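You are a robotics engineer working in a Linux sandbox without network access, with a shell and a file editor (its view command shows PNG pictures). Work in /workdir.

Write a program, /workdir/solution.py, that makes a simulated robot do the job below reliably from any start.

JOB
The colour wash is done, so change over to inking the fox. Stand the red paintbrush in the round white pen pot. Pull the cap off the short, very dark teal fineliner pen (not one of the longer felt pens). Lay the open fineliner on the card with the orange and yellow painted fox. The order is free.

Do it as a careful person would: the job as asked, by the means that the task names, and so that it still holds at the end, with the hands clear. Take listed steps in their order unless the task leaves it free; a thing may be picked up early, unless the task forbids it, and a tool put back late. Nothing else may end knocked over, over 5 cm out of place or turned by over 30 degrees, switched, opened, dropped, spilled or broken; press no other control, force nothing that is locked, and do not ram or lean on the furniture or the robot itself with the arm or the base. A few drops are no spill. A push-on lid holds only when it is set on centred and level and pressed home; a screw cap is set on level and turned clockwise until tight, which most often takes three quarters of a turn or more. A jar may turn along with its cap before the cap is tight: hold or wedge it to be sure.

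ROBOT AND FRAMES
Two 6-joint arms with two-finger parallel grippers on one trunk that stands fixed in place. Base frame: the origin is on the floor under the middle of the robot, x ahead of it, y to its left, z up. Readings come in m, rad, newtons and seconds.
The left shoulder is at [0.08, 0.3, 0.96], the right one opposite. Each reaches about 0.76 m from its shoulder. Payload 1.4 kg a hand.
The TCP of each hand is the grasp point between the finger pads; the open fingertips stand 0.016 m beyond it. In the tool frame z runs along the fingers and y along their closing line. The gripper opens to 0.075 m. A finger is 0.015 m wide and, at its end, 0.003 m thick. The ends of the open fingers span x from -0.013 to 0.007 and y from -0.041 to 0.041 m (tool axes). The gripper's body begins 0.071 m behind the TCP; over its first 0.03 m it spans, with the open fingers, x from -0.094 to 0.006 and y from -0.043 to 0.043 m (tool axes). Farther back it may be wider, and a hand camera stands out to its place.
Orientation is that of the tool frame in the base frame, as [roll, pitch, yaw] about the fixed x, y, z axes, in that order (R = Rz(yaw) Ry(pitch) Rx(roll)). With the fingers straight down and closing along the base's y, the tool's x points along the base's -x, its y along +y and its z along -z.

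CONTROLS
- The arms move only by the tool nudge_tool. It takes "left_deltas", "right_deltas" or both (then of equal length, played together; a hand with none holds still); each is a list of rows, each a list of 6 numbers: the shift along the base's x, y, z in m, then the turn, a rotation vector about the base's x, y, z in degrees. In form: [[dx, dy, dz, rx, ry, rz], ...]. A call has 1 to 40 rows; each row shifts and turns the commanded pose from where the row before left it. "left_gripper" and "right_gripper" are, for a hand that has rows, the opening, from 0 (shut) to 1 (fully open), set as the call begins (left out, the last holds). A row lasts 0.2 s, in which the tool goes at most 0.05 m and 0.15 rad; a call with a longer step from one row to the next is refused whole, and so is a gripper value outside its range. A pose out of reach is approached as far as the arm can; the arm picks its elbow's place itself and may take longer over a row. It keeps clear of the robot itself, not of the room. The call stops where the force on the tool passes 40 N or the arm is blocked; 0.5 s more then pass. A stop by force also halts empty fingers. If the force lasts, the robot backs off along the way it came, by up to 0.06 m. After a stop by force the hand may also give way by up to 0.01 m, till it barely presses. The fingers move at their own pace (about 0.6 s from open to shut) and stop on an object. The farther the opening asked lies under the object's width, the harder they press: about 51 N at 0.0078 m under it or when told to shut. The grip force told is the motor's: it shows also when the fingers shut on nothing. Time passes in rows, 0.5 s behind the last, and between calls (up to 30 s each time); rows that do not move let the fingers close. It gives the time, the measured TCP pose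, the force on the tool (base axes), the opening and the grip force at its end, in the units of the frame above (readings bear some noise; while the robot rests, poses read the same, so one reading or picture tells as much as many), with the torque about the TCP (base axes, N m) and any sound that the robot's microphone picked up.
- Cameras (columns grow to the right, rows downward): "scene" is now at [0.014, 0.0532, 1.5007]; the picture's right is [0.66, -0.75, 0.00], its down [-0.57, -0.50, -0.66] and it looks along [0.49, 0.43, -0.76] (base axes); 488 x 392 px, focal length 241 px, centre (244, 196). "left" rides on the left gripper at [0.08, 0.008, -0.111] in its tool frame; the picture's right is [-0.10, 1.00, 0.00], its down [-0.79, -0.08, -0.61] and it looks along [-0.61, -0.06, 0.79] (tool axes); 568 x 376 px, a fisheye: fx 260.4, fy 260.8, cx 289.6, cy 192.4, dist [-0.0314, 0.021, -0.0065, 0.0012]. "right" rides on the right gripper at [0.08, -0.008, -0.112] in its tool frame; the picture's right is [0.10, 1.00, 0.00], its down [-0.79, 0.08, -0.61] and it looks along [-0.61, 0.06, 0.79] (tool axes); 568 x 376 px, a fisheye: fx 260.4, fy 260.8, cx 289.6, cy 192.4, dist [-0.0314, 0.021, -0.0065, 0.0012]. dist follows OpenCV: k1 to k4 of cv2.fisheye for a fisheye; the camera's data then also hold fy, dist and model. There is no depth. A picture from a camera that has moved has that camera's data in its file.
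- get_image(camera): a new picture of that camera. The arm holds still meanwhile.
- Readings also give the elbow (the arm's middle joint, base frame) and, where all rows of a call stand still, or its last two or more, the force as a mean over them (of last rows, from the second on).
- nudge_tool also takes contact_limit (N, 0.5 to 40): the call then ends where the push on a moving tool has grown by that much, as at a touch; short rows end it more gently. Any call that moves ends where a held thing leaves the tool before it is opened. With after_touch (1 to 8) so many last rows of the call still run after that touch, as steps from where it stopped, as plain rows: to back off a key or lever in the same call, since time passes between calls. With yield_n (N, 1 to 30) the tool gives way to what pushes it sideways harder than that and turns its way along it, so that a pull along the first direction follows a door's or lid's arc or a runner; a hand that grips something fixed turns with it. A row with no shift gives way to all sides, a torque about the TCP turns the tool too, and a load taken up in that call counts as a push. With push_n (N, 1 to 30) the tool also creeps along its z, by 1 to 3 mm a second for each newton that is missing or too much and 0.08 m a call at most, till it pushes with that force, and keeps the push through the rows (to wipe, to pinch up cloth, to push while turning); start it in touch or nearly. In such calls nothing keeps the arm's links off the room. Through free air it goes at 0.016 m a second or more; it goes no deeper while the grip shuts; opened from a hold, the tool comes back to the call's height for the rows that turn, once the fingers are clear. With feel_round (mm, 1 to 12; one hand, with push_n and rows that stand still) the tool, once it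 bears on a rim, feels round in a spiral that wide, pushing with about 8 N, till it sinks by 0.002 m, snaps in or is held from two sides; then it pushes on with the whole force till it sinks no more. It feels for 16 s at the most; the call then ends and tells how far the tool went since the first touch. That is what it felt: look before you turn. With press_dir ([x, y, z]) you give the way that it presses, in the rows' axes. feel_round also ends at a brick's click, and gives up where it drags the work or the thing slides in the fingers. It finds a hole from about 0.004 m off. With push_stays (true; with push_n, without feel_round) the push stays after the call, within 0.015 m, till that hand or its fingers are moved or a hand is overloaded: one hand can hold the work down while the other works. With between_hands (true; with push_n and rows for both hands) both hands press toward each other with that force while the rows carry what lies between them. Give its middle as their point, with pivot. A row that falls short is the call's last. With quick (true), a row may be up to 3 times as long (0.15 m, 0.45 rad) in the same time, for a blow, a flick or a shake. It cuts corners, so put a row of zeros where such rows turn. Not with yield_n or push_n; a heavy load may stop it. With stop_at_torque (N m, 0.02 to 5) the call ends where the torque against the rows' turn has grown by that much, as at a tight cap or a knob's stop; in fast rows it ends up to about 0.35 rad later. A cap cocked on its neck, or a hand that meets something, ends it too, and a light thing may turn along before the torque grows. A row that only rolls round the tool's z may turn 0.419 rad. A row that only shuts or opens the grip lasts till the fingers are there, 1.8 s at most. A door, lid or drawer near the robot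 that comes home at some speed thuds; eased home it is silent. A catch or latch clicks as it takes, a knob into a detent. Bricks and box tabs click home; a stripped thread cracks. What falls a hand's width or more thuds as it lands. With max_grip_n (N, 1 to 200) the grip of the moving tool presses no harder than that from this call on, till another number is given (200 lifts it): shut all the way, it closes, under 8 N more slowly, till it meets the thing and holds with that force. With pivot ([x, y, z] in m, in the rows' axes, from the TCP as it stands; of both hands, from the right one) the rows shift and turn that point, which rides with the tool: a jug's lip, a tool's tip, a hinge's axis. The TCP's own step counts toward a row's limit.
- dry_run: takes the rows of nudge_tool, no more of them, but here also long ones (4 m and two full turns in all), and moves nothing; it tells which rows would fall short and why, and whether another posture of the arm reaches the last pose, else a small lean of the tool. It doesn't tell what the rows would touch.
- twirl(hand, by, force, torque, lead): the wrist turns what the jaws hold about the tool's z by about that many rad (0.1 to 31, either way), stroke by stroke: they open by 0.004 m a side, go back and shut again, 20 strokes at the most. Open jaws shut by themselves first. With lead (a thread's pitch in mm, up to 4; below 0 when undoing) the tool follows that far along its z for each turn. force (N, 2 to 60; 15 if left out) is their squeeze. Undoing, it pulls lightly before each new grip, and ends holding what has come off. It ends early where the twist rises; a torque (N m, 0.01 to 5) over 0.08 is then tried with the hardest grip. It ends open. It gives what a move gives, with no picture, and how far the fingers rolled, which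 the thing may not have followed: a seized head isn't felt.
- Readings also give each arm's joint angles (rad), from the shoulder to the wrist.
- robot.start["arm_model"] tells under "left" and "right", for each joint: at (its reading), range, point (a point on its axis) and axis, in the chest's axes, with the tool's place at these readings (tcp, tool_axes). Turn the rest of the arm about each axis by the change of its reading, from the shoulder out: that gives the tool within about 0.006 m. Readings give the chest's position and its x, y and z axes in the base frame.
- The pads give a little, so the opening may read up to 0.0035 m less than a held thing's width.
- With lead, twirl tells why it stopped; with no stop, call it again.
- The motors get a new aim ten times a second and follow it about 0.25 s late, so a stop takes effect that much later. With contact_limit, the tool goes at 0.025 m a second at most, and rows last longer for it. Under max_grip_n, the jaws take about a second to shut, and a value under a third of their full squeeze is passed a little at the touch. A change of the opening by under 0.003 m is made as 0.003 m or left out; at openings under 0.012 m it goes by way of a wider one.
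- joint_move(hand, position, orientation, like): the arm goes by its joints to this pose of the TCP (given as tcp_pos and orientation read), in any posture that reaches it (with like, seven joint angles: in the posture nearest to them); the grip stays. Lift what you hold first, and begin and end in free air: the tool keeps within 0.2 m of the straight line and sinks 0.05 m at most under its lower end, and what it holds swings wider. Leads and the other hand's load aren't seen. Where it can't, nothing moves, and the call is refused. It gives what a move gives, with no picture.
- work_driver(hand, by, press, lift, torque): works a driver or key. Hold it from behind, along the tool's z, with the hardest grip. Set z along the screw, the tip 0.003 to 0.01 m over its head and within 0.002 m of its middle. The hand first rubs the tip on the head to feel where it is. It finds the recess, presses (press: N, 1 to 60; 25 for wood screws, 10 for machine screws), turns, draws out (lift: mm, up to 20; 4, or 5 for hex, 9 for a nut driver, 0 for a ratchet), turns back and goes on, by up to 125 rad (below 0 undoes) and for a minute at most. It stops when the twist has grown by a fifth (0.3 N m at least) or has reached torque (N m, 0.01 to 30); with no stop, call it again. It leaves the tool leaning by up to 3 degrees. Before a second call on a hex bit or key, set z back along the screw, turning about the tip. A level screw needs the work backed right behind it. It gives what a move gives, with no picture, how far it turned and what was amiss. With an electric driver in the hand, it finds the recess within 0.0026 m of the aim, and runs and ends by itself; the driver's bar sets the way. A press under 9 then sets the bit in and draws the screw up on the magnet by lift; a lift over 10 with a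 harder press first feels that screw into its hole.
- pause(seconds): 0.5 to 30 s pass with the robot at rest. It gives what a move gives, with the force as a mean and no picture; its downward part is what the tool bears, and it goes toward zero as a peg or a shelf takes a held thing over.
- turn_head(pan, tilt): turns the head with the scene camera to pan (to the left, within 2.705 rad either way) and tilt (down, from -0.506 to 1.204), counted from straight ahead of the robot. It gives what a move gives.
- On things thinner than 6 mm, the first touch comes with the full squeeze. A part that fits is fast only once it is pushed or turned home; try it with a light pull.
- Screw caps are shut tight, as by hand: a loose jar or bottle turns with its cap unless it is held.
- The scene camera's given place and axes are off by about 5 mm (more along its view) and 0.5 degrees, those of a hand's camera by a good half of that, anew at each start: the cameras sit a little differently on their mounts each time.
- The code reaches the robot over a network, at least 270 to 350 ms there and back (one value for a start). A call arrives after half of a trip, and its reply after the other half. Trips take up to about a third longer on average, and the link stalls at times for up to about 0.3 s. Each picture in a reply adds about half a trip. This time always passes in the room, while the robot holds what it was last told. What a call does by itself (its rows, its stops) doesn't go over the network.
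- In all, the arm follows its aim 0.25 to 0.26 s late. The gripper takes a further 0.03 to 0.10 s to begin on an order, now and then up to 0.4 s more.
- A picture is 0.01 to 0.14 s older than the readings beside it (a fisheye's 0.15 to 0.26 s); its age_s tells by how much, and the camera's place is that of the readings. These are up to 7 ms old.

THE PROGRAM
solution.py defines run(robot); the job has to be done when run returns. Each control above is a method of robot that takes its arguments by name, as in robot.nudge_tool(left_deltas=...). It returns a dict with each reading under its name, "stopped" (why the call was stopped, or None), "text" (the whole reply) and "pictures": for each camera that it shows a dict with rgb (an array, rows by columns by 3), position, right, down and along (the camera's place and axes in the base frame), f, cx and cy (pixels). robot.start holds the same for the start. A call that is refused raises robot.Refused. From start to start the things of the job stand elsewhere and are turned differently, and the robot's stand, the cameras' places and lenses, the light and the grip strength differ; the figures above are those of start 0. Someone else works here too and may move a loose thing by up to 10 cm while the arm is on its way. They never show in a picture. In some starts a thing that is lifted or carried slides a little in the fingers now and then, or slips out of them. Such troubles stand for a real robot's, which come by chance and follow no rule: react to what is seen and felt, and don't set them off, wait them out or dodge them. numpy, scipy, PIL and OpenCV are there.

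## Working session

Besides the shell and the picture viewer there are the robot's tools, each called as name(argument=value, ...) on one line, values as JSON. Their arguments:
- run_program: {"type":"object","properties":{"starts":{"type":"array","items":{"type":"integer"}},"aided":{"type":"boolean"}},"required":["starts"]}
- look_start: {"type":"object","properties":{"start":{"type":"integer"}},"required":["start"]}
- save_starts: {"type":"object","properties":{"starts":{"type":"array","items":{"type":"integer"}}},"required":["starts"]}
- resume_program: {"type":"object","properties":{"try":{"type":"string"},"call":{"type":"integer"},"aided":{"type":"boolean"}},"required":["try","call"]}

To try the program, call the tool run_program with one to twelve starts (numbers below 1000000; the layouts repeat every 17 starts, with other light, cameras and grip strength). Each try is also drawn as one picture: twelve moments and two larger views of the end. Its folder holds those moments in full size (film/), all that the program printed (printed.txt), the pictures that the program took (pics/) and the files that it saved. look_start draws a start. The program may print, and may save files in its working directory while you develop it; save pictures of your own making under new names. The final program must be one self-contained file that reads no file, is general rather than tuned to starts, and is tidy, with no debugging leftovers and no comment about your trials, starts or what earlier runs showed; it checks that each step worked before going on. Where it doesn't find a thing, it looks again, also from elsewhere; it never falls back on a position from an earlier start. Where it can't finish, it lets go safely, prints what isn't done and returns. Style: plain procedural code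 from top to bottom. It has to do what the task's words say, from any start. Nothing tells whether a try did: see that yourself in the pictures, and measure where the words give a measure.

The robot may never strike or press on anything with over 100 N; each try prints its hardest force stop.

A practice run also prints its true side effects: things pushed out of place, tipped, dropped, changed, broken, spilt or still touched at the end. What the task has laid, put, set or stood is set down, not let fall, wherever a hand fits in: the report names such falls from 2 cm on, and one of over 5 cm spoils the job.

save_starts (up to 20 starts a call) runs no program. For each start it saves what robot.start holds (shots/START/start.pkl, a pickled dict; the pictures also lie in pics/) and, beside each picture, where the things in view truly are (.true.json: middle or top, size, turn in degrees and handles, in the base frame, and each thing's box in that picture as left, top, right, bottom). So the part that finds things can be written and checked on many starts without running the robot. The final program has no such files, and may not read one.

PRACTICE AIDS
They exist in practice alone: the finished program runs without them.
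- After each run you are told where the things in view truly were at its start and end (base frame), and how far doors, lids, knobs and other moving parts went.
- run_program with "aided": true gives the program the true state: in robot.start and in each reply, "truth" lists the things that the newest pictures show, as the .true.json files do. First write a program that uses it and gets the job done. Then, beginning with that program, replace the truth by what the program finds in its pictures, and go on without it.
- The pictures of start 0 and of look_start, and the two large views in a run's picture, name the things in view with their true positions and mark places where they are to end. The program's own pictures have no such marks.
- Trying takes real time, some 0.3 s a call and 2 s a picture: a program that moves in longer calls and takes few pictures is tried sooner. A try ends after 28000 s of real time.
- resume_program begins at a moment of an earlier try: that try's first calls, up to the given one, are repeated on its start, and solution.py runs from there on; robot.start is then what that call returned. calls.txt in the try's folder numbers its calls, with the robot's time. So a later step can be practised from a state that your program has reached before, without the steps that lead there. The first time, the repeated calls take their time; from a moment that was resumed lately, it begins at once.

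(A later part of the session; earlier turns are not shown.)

```bash
cd /workdir && ls . dev dev/src runs && cat dev/src/a_geom.py
```

```text
.:
dev
pics
runs
shots
solution.py
start0
tmp

dev:
__pycache__
aid.py
col.py
e2.py
e3.py
fing.py
fric.py
hand.pkl
kin0.py
lib0.py
map2.pkl
mkmap.py
mont.py
mount.py
mount2.py
mount3.py
off.py
reg.py
src
t1.py
t2.py

dev/src:
a_geom.py
b_vision.py

runs:
002_start10
003_start10
003_start27
003_start8
004_start10
"""Uncap the fineliner, lay it on the fox card and stand the red paintbrush in the pen pot.

Poses are 4 x 4 matrices, or stacks of them. The scene camera's top view of the desk is the
common frame: each hand picture is matched to it, which tells where that hand truly is.
A rod (pen, cap, brush) has its origin at its lead end (cap, nib, end of the handle), with x
pointing out of that end and, as it lies, z down.
"""
import cv2
import numpy as np
from scipy.optimize import least_squares
from scipy.spatial.transform import Rotation

# The desk and the things on it, in m. A rod's profile: distances from its lead end, radii there.
DESK = 0.76
POT_RADIUS, POT_HEIGHT, POT_FLOOR = 0.04, 0.098, 0.005
CARD_HALF = np.array([0.074, 0.0525])
PROFILE = {
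    "pen": ([0, 0.023, 0.024, 0.095, 0.1165], [0.0052, 0.0052, 0.0046, 0.0046, 0.003]),
    "open pen": ([0, 0.005, 0.014, 0.015, 0.086, 0.108], [0.001, 0.003, 0.003, 0.0046, 0.0046, 0.003]),
    "brush": ([0, 0.06, 0.1, 0.12, 0.135], [0.0022, 0.004, 0.0045, 0.0043, 0.0032]),
}
LENGTH = {"pen": 0.1165, "open pen": 0.108, "cap": 0.023, "brush": 0.184}
ROD_RADIUS = 0.0047
TRAVEL_HEIGHT = DESK + POT_HEIGHT + 0.022

# The robot. Joints: shoulder yaw and pitch, elbow, wrist pitch, yaw and roll.
SIDE = {"left": 1, "right": -1}
OTHER = {"left": "right", "right": "left"}
JOINT_LOW = np.array([-2.0, -1.2, 0.5, -1.536, -1.3, -2.059])
JOINT_HIGH = np.array([2.0, 2.059, 2.9, 1.536, 1.3, 2.059])
WRIST = np.array([-0.044, 0, -0.1663])
FULL_OPENING = 0.075
MOUNT = {"left": ([0.08, 0.0078, -0.1118], [-0.4964, -0.5477, 1.6019]),
         "right": ([0.08, -0.0078, -0.1118], [-0.5337, -0.4844, 1.4158])}
FINGER_OUTLINE = np.array([[-45.8, 2, -30], [-6, -0.2, 15], [5.4, 0, 15.2], [5.4, 2.7, 15.2],
                           [5.8, 7.3, -12.1], [5.9, 23.9, -52], [6, 24, -70], [-80, 0, -65]]) / 1000

# The top view of the desk.
CELL = 0.002
MAP = np.stack(np.meshgrid(np.arange(0.1, 0.96, CELL), np.arange(-0.66, 0.8, CELL), [DESK],
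                           indexing="ij"), -1)[:, :, 0]


# ---------------------------------------------------------------- geometry

def turn(axis, angle):
    i, j = {"x": (1, 2), "y": (2, 0), "z": (0, 1)}[axis]
    pose = np.tile(np.eye(4), np.shape(angle) + (1, 1))
    pose[..., i, i] = pose[..., j, j] = np.cos(angle)
    pose[..., j, i], pose[..., i, j] = np.sin(angle), -np.sin(angle)
    return pose


def shift(x=0, y=0, z=0):
    offset = np.stack(np.broadcast_arrays(x, y, z), -1)
    pose = np.tile(np.eye(4), offset.shape[:-1] + (1, 1))
    pose[..., :3, 3] = offset
    return pose


def make_pose(position, rotation_vector):
    pose = shift(*position)
    pose[:3, :3] = Rotation.from_rotvec(rotation_vector).as_matrix()
    return pose


def place(pose):
    return pose[..., :3, 3]


def transform(pose, points):
    return points @ np.swapaxes(pose[..., :3, :3], -1, -2) + place(pose)[..., None, :]


def norm(vectors):
    return np.linalg.norm(vectors, axis=-1)


def turn_between(start, end):
    return Rotation.from_matrix(end[..., :3, :3] @ np.swapaxes(start[..., :3, :3], -1, -2)).as_rotvec()


def straight(start, end, count):
    way, spin = place(end) - place(start), turn_between(start, end)
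    return np.array([make_pose(place(start) + way * s, spin * s) @ shift(*-place(start)) @ start
                     for s in np.linspace(0, 1, count + 1)])


def combinations(*values):
    return [grid.ravel() for grid in np.meshgrid(*values, indexing="ij")]


def lying(name, x, y, heading):
    """The pose of a thing on the desk with its middle at x, y."""
    if name not in LENGTH:
        return shift(x, y, DESK) @ turn("z", heading)
    return shift(x, y, DESK + ROD_RADIUS) @ turn("z", heading) @ turn("x", np.pi) @ shift(LENGTH[name] / 2)


def middle(name, pose):
    return place(pose @ shift(-LENGTH.get(name, 0) / 2))


def heading_of(pose):
    return np.arctan2(pose[..., 1, 0], pose[..., 0, 0])


def end_for_end(name, pose):
    return pose @ shift(-LENGTH[name]) @ turn("z", np.pi)


def maximise(score, start, spans, steps=7, rounds=5):
    """Coarse-to-fine grid search; score takes one array per parameter."""
    best, spans = np.array(start, float), np.array(spans, float)
    for _ in range(rounds):
        trials = combinations(*[b + np.linspace(-s, s, steps if s else 1) for b, s in zip(best, spans)])
        scores = score(*trials)
        best = np.array([values[scores.argmax()] for values in trials])
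        spans *= max(3 / steps, 0.3)
    return best, scores.max()


# ---------------------------------------------------------------- the arms

def links(hand, joints):
    """The frames of shoulder, elbow, wrist and tool."""
    q = np.moveaxis(joints, -1, 0)
    shoulder = shift(0.06, 0.3 * SIDE[hand], 0.96) @ turn("z", q[0]) @ shift(0.02) @ turn("y", q[1])
    elbow = shoulder @ shift(z=0.264) @ turn("y", q[2] - np.pi / 2)
    wrist = elbow @ shift(0.245, 0, 0.06) @ turn("y", q[3])
    tip = wrist @ shift(0.074) @ turn("z", q[4]) @ turn("x", q[5]) @ turn("y", np.pi / 2) @ shift(*-WRIST)
    return shoulder, elbow, wrist, tip


def read_pose(job, hand):
    reading = job["reading"]
    return make_pose(reading[hand + "_tcp_pos"], Rotation.from_euler("xyz", reading[hand + "_orientation"]).as_rotvec())


def tool(job, hand):
    """Where the tool truly is: its reading with the correction from the last hand picture."""
    return job["offset"][hand] @ read_pose(job, hand) @ job["twist"][hand]


def tool_at(job, hand, joints):
    return job["offset"][hand] @ links(hand, joints)[3] @ job["twist"][hand]


def solve(job, hand, pose):
    """The joints for true tool poses, and their distance from the limits (below 0: out of reach)."""
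    pose = np.linalg.inv(job["offset"][hand]) @ pose @ job["twist"][hand].T
    x, y, z = np.moveaxis(place(pose @ shift(*WRIST)) - [0.06, 0.3 * SIDE[hand], 0.96], -1, 0)
    yaw = np.arctan2(y, x)
    rest = turn("z", -yaw) @ pose @ turn("y", -np.pi / 2)
    pitch = np.arctan2(-rest[..., 2, 0], rest[..., 0, 0])
    out, up = np.hypot(x, y) - 0.02 - 0.074 * np.cos(pitch), z + 0.074 * np.sin(pitch)
    upper, fore = 0.264, np.hypot(0.245, 0.06)
    bend = np.arccos(np.clip((out ** 2 + up ** 2 - upper ** 2 - fore ** 2) / (2 * upper * fore), -1, 1))
    shoulder = np.arctan2(out, up) - np.arctan2(fore * np.sin(bend), upper + fore * np.cos(bend))
    elbow = bend + np.arctan2(0.06, 0.245)
    joints = np.stack([yaw, shoulder, elbow, pitch - shoulder - elbow + np.pi / 2,
                       np.arcsin(np.clip(rest[..., 1, 0], -1, 1)), np.arctan2(-rest[..., 1, 2], rest[..., 1, 1])], -1)
    return joints, np.minimum(joints - JOINT_LOW, JOINT_HIGH - joints).min(-1)


def opening(job, hand):
    return job["reading"][hand + "_grip_width"]


def balls(job, hand, pose, width=None):
    """Centres and radii of balls that cover hand and arm at these tool poses."""
    half = (opening(job, hand) if width is None else width) / 2
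    finger = [(2, 0, 11, 5), (0, 2, -6, 6), (-13, 2, -6, 6), (-2, 6, -28, 9), (-20, 6, -28, 9), (-38, 6, -28, 9),
              (-5, 12, -55, 13), (-30, 12, -55, 13), (-55, 12, -55, 13), (-80, 12, -60, 13)]
    parts = [(x, side * (y + 1000 * half), z, r) for x, y, z, r in finger for side in (-1, 1)]
    parts += [(x, y, -80, 15) for x in (-6, -31, -57, -82) for y in (-31, 0, 31)]
    parts += [(-44, 0, z, 33) for z in (-110, -140, -170, -200)]
    parts += [(x, 0, -119, 13) for x in (0, 20, 40, 60)] + [(86, 7 * SIDE[hand], -119, 19)]
    parts = np.array(parts) / 1000
    shoulder, elbow, wrist, _ = [job["offset"][hand] @ f for f in links(hand, solve(job, hand, pose)[0])]
    centres = [transform(pose, parts[:, :3]),
               transform(wrist, np.array([[0.07, 0, 0.065], [0.03, 0, 0.065], [0, 0, 0]])),
               transform(elbow, np.array([[x, 0, 0.06] for x in (0.2, 0.16, 0.12, 0.07)] + [[0, 0, 0.01]])),
               transform(shoulder, np.array([[0, 0, z] for z in (0.2, 0.15, 0.1, 0.05, -0.01)]))]
    radii = [0.042, 0.042, 0.048, 0.04, 0.04, 0.04, 0.052, 0.062, 0.052, 0.042, 0.042, 0.045, 0.058]
    return np.concatenate(centres, -2), np.r_[parts[:, 3], radii]
```

```bash
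cd /workdir && cat dev/src/b_vision.py
```

```text
# ---------------------------------------------------------------- pictures

def pixels(view, local):
    """Columns and rows of points given in the camera's own frame."""
    x, y, z = np.moveaxis(local.astype(np.float32), -1, 0)
    if view.get("model") == "fisheye":
        radius = np.hypot(x, y) + 1e-9
        angle = np.minimum(np.arctan2(radius, z), 1.7)
        scale = angle * np.polyval(np.float32([*view["dist"][::-1], 1]), angle ** 2) / radius
    else:
        scale = 1 / np.maximum(z, 1e-3)
    return np.stack([view["cx"] + view["f"] * scale * x, view["cy"] + view.get("fy", view["f"]) * scale * y], -1)


def project(view, points):
    return pixels(view, (points - place(view["pose"])) @ view["pose"][:3, :3])


def sample(image, spots):
    flat = np.clip(spots, -9, 9999).astype(np.float32).reshape(-1, spots.shape[-2], 2)
    parts = [cv2.remap(image, flat[i:i + 30000], None, cv2.INTER_LINEAR) for i in range(0, len(flat), 30000)]
    return np.concatenate(parts).reshape(spots.shape[:-1] + image.shape[2:])


def blur(image, sigma):
    return cv2.GaussianBlur(image.astype(np.float32), (0, 0), sigma)


def finger_outline(side, width):
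    return (FINGER_OUTLINE + [0, width / 2, 0]) * [1, side, 1]


def fit_mount(hand, pictures, width):
    """The camera's pose on the tool, from where the edges of the dark fingers lie in its pictures."""
    nominal = make_pose(*MOUNT[hand])
    points, ahead = [], []
    for side in (-1, 1):
        corners = transform(np.linalg.inv(nominal), finger_outline(side, width))
        for i, first, last, count in ((0, 0, 0.9, 12), (2, 0.35, 0.65, 4), (3, 0.1, 0.85, 10), (4, 0.15, 0.9, 12)):
            for s in np.linspace(first, last, count):
                points.append(corners[i] + (corners[i + 1] - corners[i]) * s)
                ahead.append(corners[i] + (corners[i + 1] - corners[i]) * (s + 0.05 * side))
    points = np.array(points)
    along = pixels(pictures[0], np.array(ahead)) - pixels(pictures[0], points)
    outward = 1.5 * along[:, ::-1] * [1, -1] / norm(along)[:, None]
    grey = blur(np.mean([picture["rgb"].mean(2) for picture in pictures], 0), 0.8)

    def contrast(*offset):
        spots = pixels(pictures[0], points - np.stack(offset, -1)[:, None])
        outside, inside = sample(grey, spots + outward), sample(grey, spots - outward)
        return ((outside - inside) / (outside + inside + 60)).mean(1)

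    return nominal @ shift(*maximise(contrast, [0, 0, 0], [0.01, 0.01, 0.016], steps=21, rounds=3)[0])


def unhidden(job, view):
    """1 where the picture is not taken up by the robot or the edge of the lens."""
    free = np.pad(np.ones(np.subtract(view["rgb"].shape[:2], 4), np.uint8), 2)
    for hand in SIDE:
        if hand == view["camera"]:
            body = np.stack(combinations([-0.094, 0.007], np.linspace(-0.047, 0.047, 7), [-0.062, -0.09, -0.13]), -1)
            for part in (finger_outline(-1, opening(job, hand)), finger_outline(1, opening(job, hand)), body):
                outline = pixels(view, transform(np.linalg.inv(job["mount"][hand]), part))
                cv2.fillConvexPoly(free, cv2.convexHull(np.rint(outline).astype(np.int32)), 0)
            rows, columns = np.indices(free.shape)
            free[np.hypot(columns - view["cx"], rows - view["cy"]) > 1.07 * view["f"]] = 0
            continue
        centres, radii = balls(job, hand, tool(job, hand))
        shell = np.stack(combinations(*[[-1, -0.4, 0.4, 1]] * 3), -1)
        for centre, radius in zip(centres, radii):
            if (centre - place(view["pose"])) @ view["pose"][:3, 2] > radius:
                outline = project(view, centre + radius * shell / norm(shell)[:, None])
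                cv2.fillConvexPoly(free, cv2.convexHull(np.clip(outline, -3000, 3000).astype(np.int32)), 0)
    return free.astype(np.float32)


def add_layers(job, view):
    """Adds maps of how teal, red, orange, colourful and bright each pixel is against the grey desk."""
    free = view["free"] = unhidden(job, view)
    rgb = blur(view["rgb"], 0.5)
    spots = project(view, MAP[::8, ::8])
    shown = sample(blur(rgb, 2), spots)[sample(free, spots) > 0.99]
    greys = shown[(shown[:, 0] < 1.25 * shown[:, 2]) & (shown.mean(1) > 25)]
    r, g, b = np.moveaxis(rgb / (np.median(greys, 0) if len(greys) > 50 else np.median(rgb) + 1), -1, 0)
    low, high = np.minimum(np.minimum(r, g), b), np.maximum(np.maximum(r, g), b)
    view["teal"] = free * np.clip((np.minimum(g, b) - r) / (g + 0.15) / 0.4, -0.1, 1)
    view["red"] = free * np.clip((r - g - np.abs(g - b)) / (r + 0.3) / 0.6, 0, 1)
    view["orange"] = free * np.clip((r - b) / (r + 0.3) / 0.3 - 0.4, 0, 1) * (r > 1.2)
    view["colour"] = free * np.clip((high - low) / (high + 0.3) / 0.3 - 0.6, 0, 1)
    view["bright"] = free * np.clip(np.log(high + 0.01) / 0.6, -0.3, 1.3)


def top_view(view):
    """The fine grain of the desk as this picture shows it from above, and where that is usable."""
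    spots = project(view, MAP)
    footprint = norm(MAP - place(view["pose"])) ** 2 / (place(view["pose"])[2] - DESK) / view["f"]
    usable = (sample(view["free"], spots) > 0.99) & (footprint < (0.012 if view["camera"] == "scene" else 0.006))
    grey = np.log(sample(blur(view["rgb"].mean(2), 0.5), spots) + 10) * usable
    fine, coarse = [blur(grey, sigma) / (blur(usable, sigma) + 1e-4) for sigma in (1, 4)]
    return (fine - coarse) * usable, usable


def match_patches(job, view, half, reach):
    """Pairs of desk points: where this picture puts a patch of grain, and where the top view has it."""
    grain, usable = top_view(view)
    whole = cv2.blur((usable & job["mapped"]).astype(np.float32), (2 * half, 2 * half)) > 0.85
    pairs = []
    for i, j in zip(*combinations(*[range(half, size - half, half) for size in grain.shape])):
        if not whole[i, j]:
            continue
        top, left = max(i - half - reach, 0), max(j - half - reach, 0)
        fit = cv2.matchTemplate(job["grain"][top:i + half + reach, left:j + half + reach],
                                grain[i - half:i + half, j - half:j + half], cv2.TM_CCOEFF_NORMED)
        a, b = np.unravel_index(fit.argmax(), fit.shape)
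        if fit[a, b] > 0.45 and 0 < a < fit.shape[0] - 1 and 0 < b < fit.shape[1] - 1:
            da, db = [0.5 * (p - n) / (p + n - 2 * c - 1e-9) for p, c, n in (fit[a - 1:a + 2, b], fit[a, b - 1:b + 2])]
            moved = np.array([top + a + da + half - i, left + b + db + half - j, 0])
            pairs.append((MAP[i, j], MAP[i, j] + CELL * moved))
    return np.reshape(pairs, (-1, 2, 3))


def register(job, view):
    """The camera's true pose from the desk's grain, or None if too little of it matches."""
    trial = dict(view)
    for half, reach in ((16, 18), (13, 5), (12, 3)):
        pairs = match_patches(job, trial, half, reach)
        if len(pairs) < 12:
            return None
        eye = place(trial["pose"])

        def misses(change):
            rays, origin = Rotation.from_rotvec(change[3:]).apply(pairs[:, 0] - eye), eye + change[:3]
            hits = origin + rays * (DESK - origin[2]) / rays[:, 2:]
            return np.r_[(hits - pairs[:, 1])[:, :2].ravel() / CELL, 10 * change[:3], 2 * change[3:]]

        change = least_squares(misses, np.zeros(6), loss="soft_l1").x
        change = least_squares(misses, change, loss="cauchy", f_scale=0.4).x
        trial["pose"] = make_pose(eye + change[:3], change[3:]) @ shift(*-eye) @ trial["pose"]
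    agreeing = norm(misses(change)[:-6].reshape(-1, 2)) < 0.7
    plausible = norm(place(trial["pose"] - view["pose"])) < 0.05 and norm(turn_between(view["pose"], trial["pose"])) < 0.2
    return trial["pose"] if plausible and agreeing.sum() >= 20 and agreeing.mean() > 0.5 else None


def make_view(job, camera, picture):
    view = dict(picture, camera=camera)
    if camera in SIDE:
        view["pose"] = tool(job, camera) @ job["mount"][camera]
    else:
        axes = np.column_stack([picture["right"], picture["down"], picture["along"]])
        view["pose"] = make_pose(picture["position"], Rotation.from_matrix(axes).as_rotvec())
    add_layers(job, view)
    return view


def look(job, camera):
    """Takes a picture. A hand's picture also corrects where that hand is thought to be."""
    view = make_view(job, camera, job["robot"].get_image(camera=camera)["pictures"][camera])
    pose = register(job, view) if camera in SIDE else None
    view["sure"] = camera == "scene" or pose is not None
    if pose is not None:
        view["pose"] = pose
        true, read = pose @ np.linalg.inv(job["mount"][camera]), read_pose(job, camera)
        job["offset"][camera] = shift(*place(true - read))
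        job["twist"][camera] = np.linalg.inv(job["offset"][camera] @ read) @ true
    return view


def map_desk(job, view):
    """Keeps the top view, and how far each spot of bare desk lies from an edge or a thing."""
    job["grain"], job["mapped"] = top_view(view)
    spots = project(view, MAP)
    r, _, b = np.moveaxis(sample(blur(view["rgb"], 2), spots) + 1, -1, 0)
    rough = blur(np.abs(job["grain"]), 5)
    grainy = job["mapped"] & (rough > 0.35 * np.percentile(rough[job["mapped"]], 75))
    warmth = np.log(r / b)
    bare = grainy & (warmth < np.percentile(warmth[grainy], 25) + 0.2) & (sample(view["colour"], spots) < 0.5)
    job["room"] = cv2.distanceTransform(np.pad(blur(bare, 1.5) > 0.5, 1).astype(np.uint8), cv2.DIST_L2, 5)[1:-1, 1:-1] * CELL


def room_at(job, points):
    cells = (np.atleast_2d(points)[..., 1::-1] - MAP[0, 0, 1::-1]) / CELL
    return sample(job["room"], cells)


# ---------------------------------------------------------------- finding things

def template(name):
    """What a thing looks like: (layer, weight, points in its frame at which that layer is read)."""
    def points(x, y, z=0):
        return np.stack(np.broadcast_arrays(x, y, z), -1).reshape(-1, 3).astype(float)

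    def ring(radius, z):
        angle = np.linspace(0, 2 * np.pi, 24, endpoint=False)[:, None]
        return points(np.cos(angle) * radius, np.sin(angle) * radius, z)

    def frame(*margins):
        s, sign = np.linspace(-0.9, 0.9, 6)[:, None], np.array([-1, 1])
        return np.concatenate([np.r_[points(s, sign), points(sign, s)] * [*(CARD_HALF + m), 0] for m in margins])

    if name == "pot":
        rim = POT_HEIGHT - 0.002
        return [("bright", 1.2, ring(0.0385, rim)), ("bright", -1.2, ring([0.032, 0.045], rim)),
                ("bright", 0.5, ring([0.018, 0.034], 0.005)), ("bright", -0.5, ring(0.048, 0.005)),
                ("colour", -1, ring(0.025, 0.005))]
    if name == "card":
        picture = points(*combinations(np.linspace(-0.04, 0.04, 8), np.linspace(-0.025, 0.025, 6)))
        return [("bright", 0.6, frame(-0.004, -0.011)), ("bright", -0.6, frame(0.004, 0.011)),
                ("orange", 1.5, picture), ("orange", -1.5, frame(-0.007))]
    layer, length, sides = "red" if name == "brush" else "teal", PROFILE[name][0][-1], np.array([-1, 1])
    s = np.linspace(0.002, length - 0.002, 20)[:, None]
    radius = np.interp(s, *PROFILE[name])
    tips = np.array([0.0015, 0.004, 0.009])
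    return [(layer, 1, points(-s, radius * [-0.7, 0, 0.7])),
            (layer, -0.5, points(-s, (radius + 0.0015) * sides)), (layer, -0.5, points(-s, 0.012 * sides)),
            (layer, 0.15, points(-tips, 0)), (layer, -0.15, points(tips, 0)),
            (layer, 0.15, points(tips - length, 0)), (layer, -0.15, points(-tips - length, 0)),
            (layer, -0.3, points(np.array([0.015, 0.025, -length - 0.015, -length - 0.025]), 0)),
            ("colour", -0.8, points(-s[::2], np.array([-0.03, -0.018, 0.018, 0.03])))]


def likeness(views, name, poses):
    """How well the pictures agree with the thing being at each of these poses; about 1 at best."""
    total = 0
    for view in views:
        facing = poses
        if name in LENGTH:
            sight = np.einsum("...i,...ij->...j", place(poses) - place(view["pose"]), poses[..., :3, :3])
            facing = poses @ turn("x", np.arctan2(-sight[..., 1], sight[..., 2]))
        local = (np.linalg.inv(view["pose"]) @ facing).astype(np.float32)
        for layer, weight, points in template(name):
            spots = pixels(view, transform(local, points.astype(np.float32)))
            total = total + weight * sample(view[layer], spots).mean(-1)
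    return total / len(views)


def refine_lying(views, name, pose):
    start = [*middle(name, pose)[:2], heading_of(pose)]
    frame = lying("card", *start)

    def moved(along, across, spin):
        return frame @ lying(name, along, across, spin) - shift(z=DESK + 0 * along) + np.eye(4)

    spans = {"pot": [0.008, 0.008, 0], "card": [0.024, 0.024, 0.2]}.get(name, [0.024, 0.005, 0.09])
    best, score = maximise(lambda *change: likeness(views, name, moved(*change)), [0, 0, 0], spans)
    return score, moved(*best)


def candidates(view, name, near=None, within=0.16):
    """Places on the desk that look like the thing in this picture, as (score, pose), best first."""
    spots = project(view, MAP + [0, 0, 0.004])
    if name == "pot":
        angle = np.linspace(0, 2 * np.pi, 120)
        kernel = np.zeros((51, 51), np.float32)
        for radius, weight in ((0.0385, 1), (0.032, -0.5), (0.045, -0.5)):
            np.add.at(kernel, tuple(np.rint(25 + radius / CELL * f(angle)).astype(int) for f in (np.cos, np.sin)), weight)
        hint = cv2.filter2D(sample(view["bright"], project(view, MAP + [0, 0, POT_HEIGHT])), -1, kernel)
    elif name == "card":
        hint = blur(sample(view["orange"], spots), 10) * blur(sample(view["bright"] - view["colour"], spots), 15)
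    else:
        layer = sample(view["red" if name == "brush" else "teal"], spots)
        hint = (blur(layer, 2) - blur(layer, 6)) * (1 - blur(sample(view["colour"], spots), 12))
    if near is not None:
        hint[norm(MAP[..., :2] - near[:2]) > within] = 0
    peaks = (hint == cv2.dilate(hint, np.ones((7, 7)))) & (hint > 0)
    seeds = MAP[peaks][np.argsort(-hint[peaks])[:60 if name in LENGTH and near is None else 12]]
    headings = [0] if name == "pot" else np.radians(np.arange(0, 180, 6))
    slides = [-0.045, -0.015, 0.015, 0.045] if name in LENGTH else [0]
    heading, slide = combinations(headings, slides)
    rough = []
    for x, y, _ in seeds:
        poses = lying(name, x + slide * np.cos(heading), y + slide * np.sin(heading), heading)
        scores = likeness([view], name, poses)
        rough.append((scores.max(), poses[scores.argmax()]))
    found = []
    for _, pose in sorted(rough, key=lambda item: -item[0])[:10]:
        found.append(refine_lying([view], name, pose))
        if name in LENGTH:
            found.append(refine_lying([view], name, found[-1][1] @ shift(-PROFILE[name][0][-1]) @ turn("z", np.pi)))
    distinct = []
    for score, pose in sorted(found, key=lambda item: -item[0]):
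        if all(norm(middle(name, pose) - middle(name, kept)) > 0.06 for _, kept in distinct):
            distinct.append((score, pose))
    return distinct
```

```bash
cd /workdir && cat dev/e3.py && cat dev/off.py && cat dev/t2.py && cat dev/mont.py && cat dev/aid.py
```

```text
import sys; sys.path.insert(0,'/workdir/dev')
from aid import *
import lib0
def main(robot):
    setup(robot);call('turn_head',True,pan=0,tilt=1.1);pic('scene');T=truth('fineliner','fineliner cap')
    G=np.array([0,0,0.011]);L,Rr='left','right'
    g=T['fineliner']+[0.015,0,0]
    tgo({L:(g-D@G+[0,0,0.12],D)},left_gripper=0.35);true_pose(L)
    tgo({L:(g-D@G+[0,0,0.03],D)});true_pose(L)
    tgo({L:(g-D@G+[0,0,-0.002],D)},step=0.008,quiet=False);true_pose(L)
    grip(L,0);nud(L,[0,0,0.04],4);true_pose(L);truth('fineliner','fineliner cap')
    nud(L,[0,0,0.12],6)
    A=o(0,0,-45);B=o(0,20,45);g=np.array([0.42,0.03,0.93])
    tgo({L:(g-A@G,A),Rr:(g+[-0.064,0,0]-B@[0,0,0.06],B)},right_gripper=0.5)
    true_pose(Rr);true_pose(L);pic('scene');T=truth('fineliner','fineliner cap')
    c=T['fineliner cap'];ax=c-T['fineliner'];ax/=np.linalg.norm(ax);print(ax)
    G2=np.array([-0.001,0,0.005])
    tgo({Rr:(c+0.002*ax-B@(G2+[0,0,0.02]),B)});true_pose(Rr)
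    tgo({Rr:(c+0.002*ax-B@G2,B)},step=0.008);true_pose(Rr);true_pose(L)
    grip(Rr,0);true_pose(Rr);true_pose(L);truth('fineliner','fineliner cap')
    S['tag']='pull'
    for i in range(14):
        r=call('nudge_tool',left_deltas=[list(-ax*0.005)+[0,0,0]]*2+[[0]*6]*2,right_deltas=[list(ax*0.005)+[0,0,0]]*2+[[0]*6]*2)
        print(joints(r,L),joints(r,Rr),r['left_torque'],r['right_torque'])
        true_pose(Rr);true_pose(L);T=truth('fineliner','fineliner cap')
        if 'fineliner cap' not in T or np.linalg.norm(T['fineliner cap']-T['fineliner'])>0.09: break
    S['tag']=None
    pic('scene')
    g=np.array([0.33,-0.26,0.765]);B=o(0,20,0)
    tgo({Rr:(g-B@G2+[0,0,0.14],B)});tgo({Rr:(g-B@G2+[0,0,0.03],B)});true_pose(Rr);truth('fineliner cap')
    tgo({Rr:(g-B@G2+[0,0,0.003],B)},step=0.006,quiet=False);true_pose(Rr);truth('fineliner cap');grip(Rr,0.02);nud(Rr,[0,0,0.05],4);true_pose(Rr);truth('fineliner cap')
    nud(Rr,[0,0,0.08],4)
    g=np.array([0.65,0.02,0.765]);A=o(-114,0,30)
    tgo({L:(g-A@G+[0,0,0.06]-np.array([0.04,0,0]),A)},joint=True);true_pose(L);truth('fineliner')
    tgo({L:(g-A@G+[0,0,0.02],A)});true_pose(L);truth('fineliner')
    tgo({L:(g-A@G+[0,0,0.001],A)},step=0.006,quiet=False);true_pose(L);truth('fineliner')
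    grip(L,0.015);true_pose(L);truth('fineliner');grip(L,0.025);true_pose(L);truth('fineliner')
    nud(L,list(-A[:,2]*0.04),5);true_pose(L);truth('fineliner');call('pause',seconds=5);pic(L);truth('fineliner')
lib0.main=main
import glob,pickle,json,time,sys,types
import numpy as np,cv2
np.set_printoptions(precision=4,suppress=True,linewidth=170)
P=types.ModuleType('P');exec(compile(''.join(open(f).read() for f in sorted(glob.glob('/workdir/dev/src/*.py'))),'prog','exec'),P.__dict__)
from reg import truth0,desk_T
def mkjob(s):
    job=dict(reading=s,offset={h:np.eye(4) for h in P.SIDE},twist={h:np.eye(4) for h in P.SIDE},mount={h:P.make_pose(*P.MOUNT[h]) for h in P.SIDE})
    return job
def true_things(i):
    T=truth0(i);a=np.radians(T['fineliner']['yaw']+90)
    return {'pen':P.lying('pen',*(np.array(T['fineliner']['centre'][:2])-0.002*np.array([np.cos(a),np.sin(a)])),a+np.pi),'brush':P.lying('brush',*T['red paintbrush']['centre'][:2],a+np.pi),
      'pot':P.lying('pot',*T['pen pot']['centre'][:2],0),'card':P.lying('card',*T['painted fox card']['centre'][:2],a-0.035)}
from off import *
for i in range(int(sys.argv[1]),int(sys.argv[2])):
    s=pickle.load(open(f'../shots/{i}/start.pkl','rb'));job=mkjob(s);v=P.make_view(job,'scene',s['pictures']['scene']);T=true_things(i);o=f'{i:2d} ';t=time.time()
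    for n in T:
        C=P.candidates(v,n);d=[P.norm(P.middle(n,p)-P.middle(n,T[n])) for _,p in C];k=int(np.argmin(d))
        ok=d[k]<0.07;oth=max([c[0] for j,c in enumerate(C) if j!=k or not ok]+[-1])
        o+=f"| {n} {'#%d'%k if ok else '--'} {C[k][0]:.2f}/{oth:5.2f} {d[k]*1000:3.0f}mm"+(f" {np.degrees((P.heading_of(C[k][1])-P.heading_of(T[n])+np.pi)%(2*np.pi)-np.pi):4.0f}" if n in P.LENGTH else '')
    print(o,f'{time.time()-t:.1f}s')
import sys,cv2,numpy as np,glob
def mont(files,out,cols=3,scale=1.0,crop=None,gamma=1.0):
    ims=[]
    for f in files:
        im=cv2.imread(f) if isinstance(f,str) else f
        if crop: im=im[crop[1]:crop[3],crop[0]:crop[2]]
        im=(255*(im/255.)**gamma).astype(np.uint8)
        im=cv2.resize(im,None,fx=scale,fy=scale,interpolation=cv2.INTER_CUBIC if scale>=1 else cv2.INTER_AREA)
        if isinstance(f,str): cv2.putText(im,f.replace('/pics','').replace('runs/','').replace('/workdir/','')[-32:-4],(3,14),0,0.5,(0,255,255),1)
        ims.append(im)
    H=max(i.shape[0] for i in ims);W=max(i.shape[1] for i in ims)
    cols=min(cols,len(ims));rows=(len(ims)+cols-1)//cols
    M=np.zeros((H*rows,W*cols,3),np.uint8)
    for k,im in enumerate(ims): M[k//cols*H:k//cols*H+im.shape[0],k%cols*W:k%cols*W+im.shape[1]]=im
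    cv2.imwrite(out,M)
if __name__=='__main__':
    import argparse
    a=argparse.ArgumentParser();a.add_argument('f',nargs='+');a.add_argument('-c',type=int,default=3);a.add_argument('-s',type=float,default=1);a.add_argument('-g',type=float,default=1);a.add_argument('-x');a.add_argument('-o',default='/workdir/tmp/a.png')
    a=a.parse_args();mont(a.f,a.o,a.c,a.s,[int(v) for v in a.x.split(',')] if a.x else None,a.g)
from reg import *
from scipy.ndimage import map_coordinates
import builtins
_f=open('dbg.txt','w') if 'runs' in os.getcwd() else None
if _f: sys.stdout=_f
FP=np.array([5.4,2.7,15.2,5.8,7.3,-12.1,5.9,23.9,-52,-6,-0.2,15,-45.8,2,-30]).reshape(-1,3)/1000
MOUNT0={'left':(np.array([0.08,0.0078,-0.1118]),Ro.from_rotvec([-0.4964,-0.5477,1.6019]).as_matrix()),'right':(np.array([0.08,-0.0078,-0.1118]),Ro.from_rotvec([-0.5337,-0.4844,1.4158]).as_matrix())}
def fedges(w):
    K=FP;P=[];T=[]
    for s in (-1,1):
        for a,b,ts in ((K[4],K[3],np.linspace(0,0.9,12)),(K[0]*[1,0,1],K[0],[0.35,0.45,0.55,0.65]),(K[0],K[1],np.linspace(0.1,0.85,10)),(K[1],K[2],np.linspace(0.15,0.9,12))):
            for t in ts: P.append((a+(b-a)*t+[0,w/2,0])*[1,s,1]);T.append((b-a)*[1,s,1]*s)
    return np.array(P),np.array(T)
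def calib(c,h,w):
    p,R=MOUNT0[h];g=cv2.GaussianBlur(c['rgb'].astype(np.float32).mean(2),(0,0),0.7);P,T=fedges(w)
    a=proj_cam(c,(P-p)@R);t=proj_cam(c,(P+0.01*T-p)@R)-a;t/=np.linalg.norm(t,axis=1,keepdims=True);n=np.c_[t[:,1],-t[:,0]]
    for span,k,gap in((0.009,19,2),(0.0015,11,1.2),(0.0003,7,1.2)):
        s=np.linspace(-span,span,k);O=p+np.stack(np.meshgrid(s,s,s*1.6),-1).reshape(-1,3)@R.T
        uv=proj_cam(c,(P-O[:,None])@R);f=lambda u:map_coordinates(g,[u[...,1],u[...,0]],order=1)
        A,B=f(uv+gap*n),f(uv-gap*n);p=O[((A-B)/(A+B+60)).mean(1).argmax()]
    return p,R
_o,_m=pickle.load(open('/workdir/dev/map2.pkl','rb'));_ref=band(_o,_m,1.0);_G=grid(0.002)
def setup(robot):
    sc=robot.start['pictures']['scene'];S['mount']={h:calib(robot.start['pictures'][h],h,0.075) for h in SIDE}
    T={t['name']:t for t in robot.start['truth']}
    S['lay']=min(range(17),key=lambda i:sum(np.linalg.norm(np.array(truth0(i)[n]['centre'])-T[n]['centre']) for n in('pen pot','fineliner')))
    S['corr']={h:(np.zeros(3),np.eye(3)) for h in SIDE}
    print('layout',S['lay'],{h:(S['mount'][h][0]-MOUNT0[h][0])*1000 for h in SIDE})
def est(h):
    p,R=pose(S['r'],h);a,B=S['corr'][h];return p+R@a,R@B
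def true_pose(h):
    c=pic(h);mp,mR=S['mount'][h];tp,tR=est(h);Rd,td=desk_T(S['lay'])
    p,R,n,e=register(c,Rd.T@(tp+tR@mp-td),Rd.T@tR@mR,_ref,_m,0.002,[(16,16),(14,5),(12,3)],G=_G)
    R=Rd@R@mR.T;p=Rd@p+td-R@mp;rp,rR=pose(S['r'],h)
    if n>20 and e<0.6: S['corr'][h]=(rR.T@(p-rp),rR.T@R)
    print('   true',len(LOG),h,n,round(e,2),p,'err',np.round((p-rp)*1000,1),np.round(np.degrees(Ro.from_matrix(R@rR.T).as_rotvec()),1))
    return est(h)
def tgo(goals,**kw):
    g={}
    for h,(p,R) in goals.items():
        a,B=S['corr'][h];g[h]=(np.array(p)-R@B.T@a,R@B.T)
    return goto(g,**kw)
def truth(*names):
    T={t['name']:t for t in LOG[-1][2]['truth']}
    for n in names: print('   TRUTH',n,{k:T[n][k] for k in('centre','yaw','tilt','foot_top_z')} if n in T else None)
    return {n:np.array(t['centre']) for n,t in T.items()}
D=frame([0,0,-1],[-1,0,0])
def o(yaw=0,pitch=0,roll=0): return rot('z',np.radians(yaw))@rot('x',np.radians(roll))@rot('y',-np.radians(pitch))@D
def nud(h,d,n=1,still=0,**kw): return call('nudge_tool',**{h+'_deltas':[[v/n for v in d]+[0,0,0]]*n+[[0]*6]*still},**kw)
```

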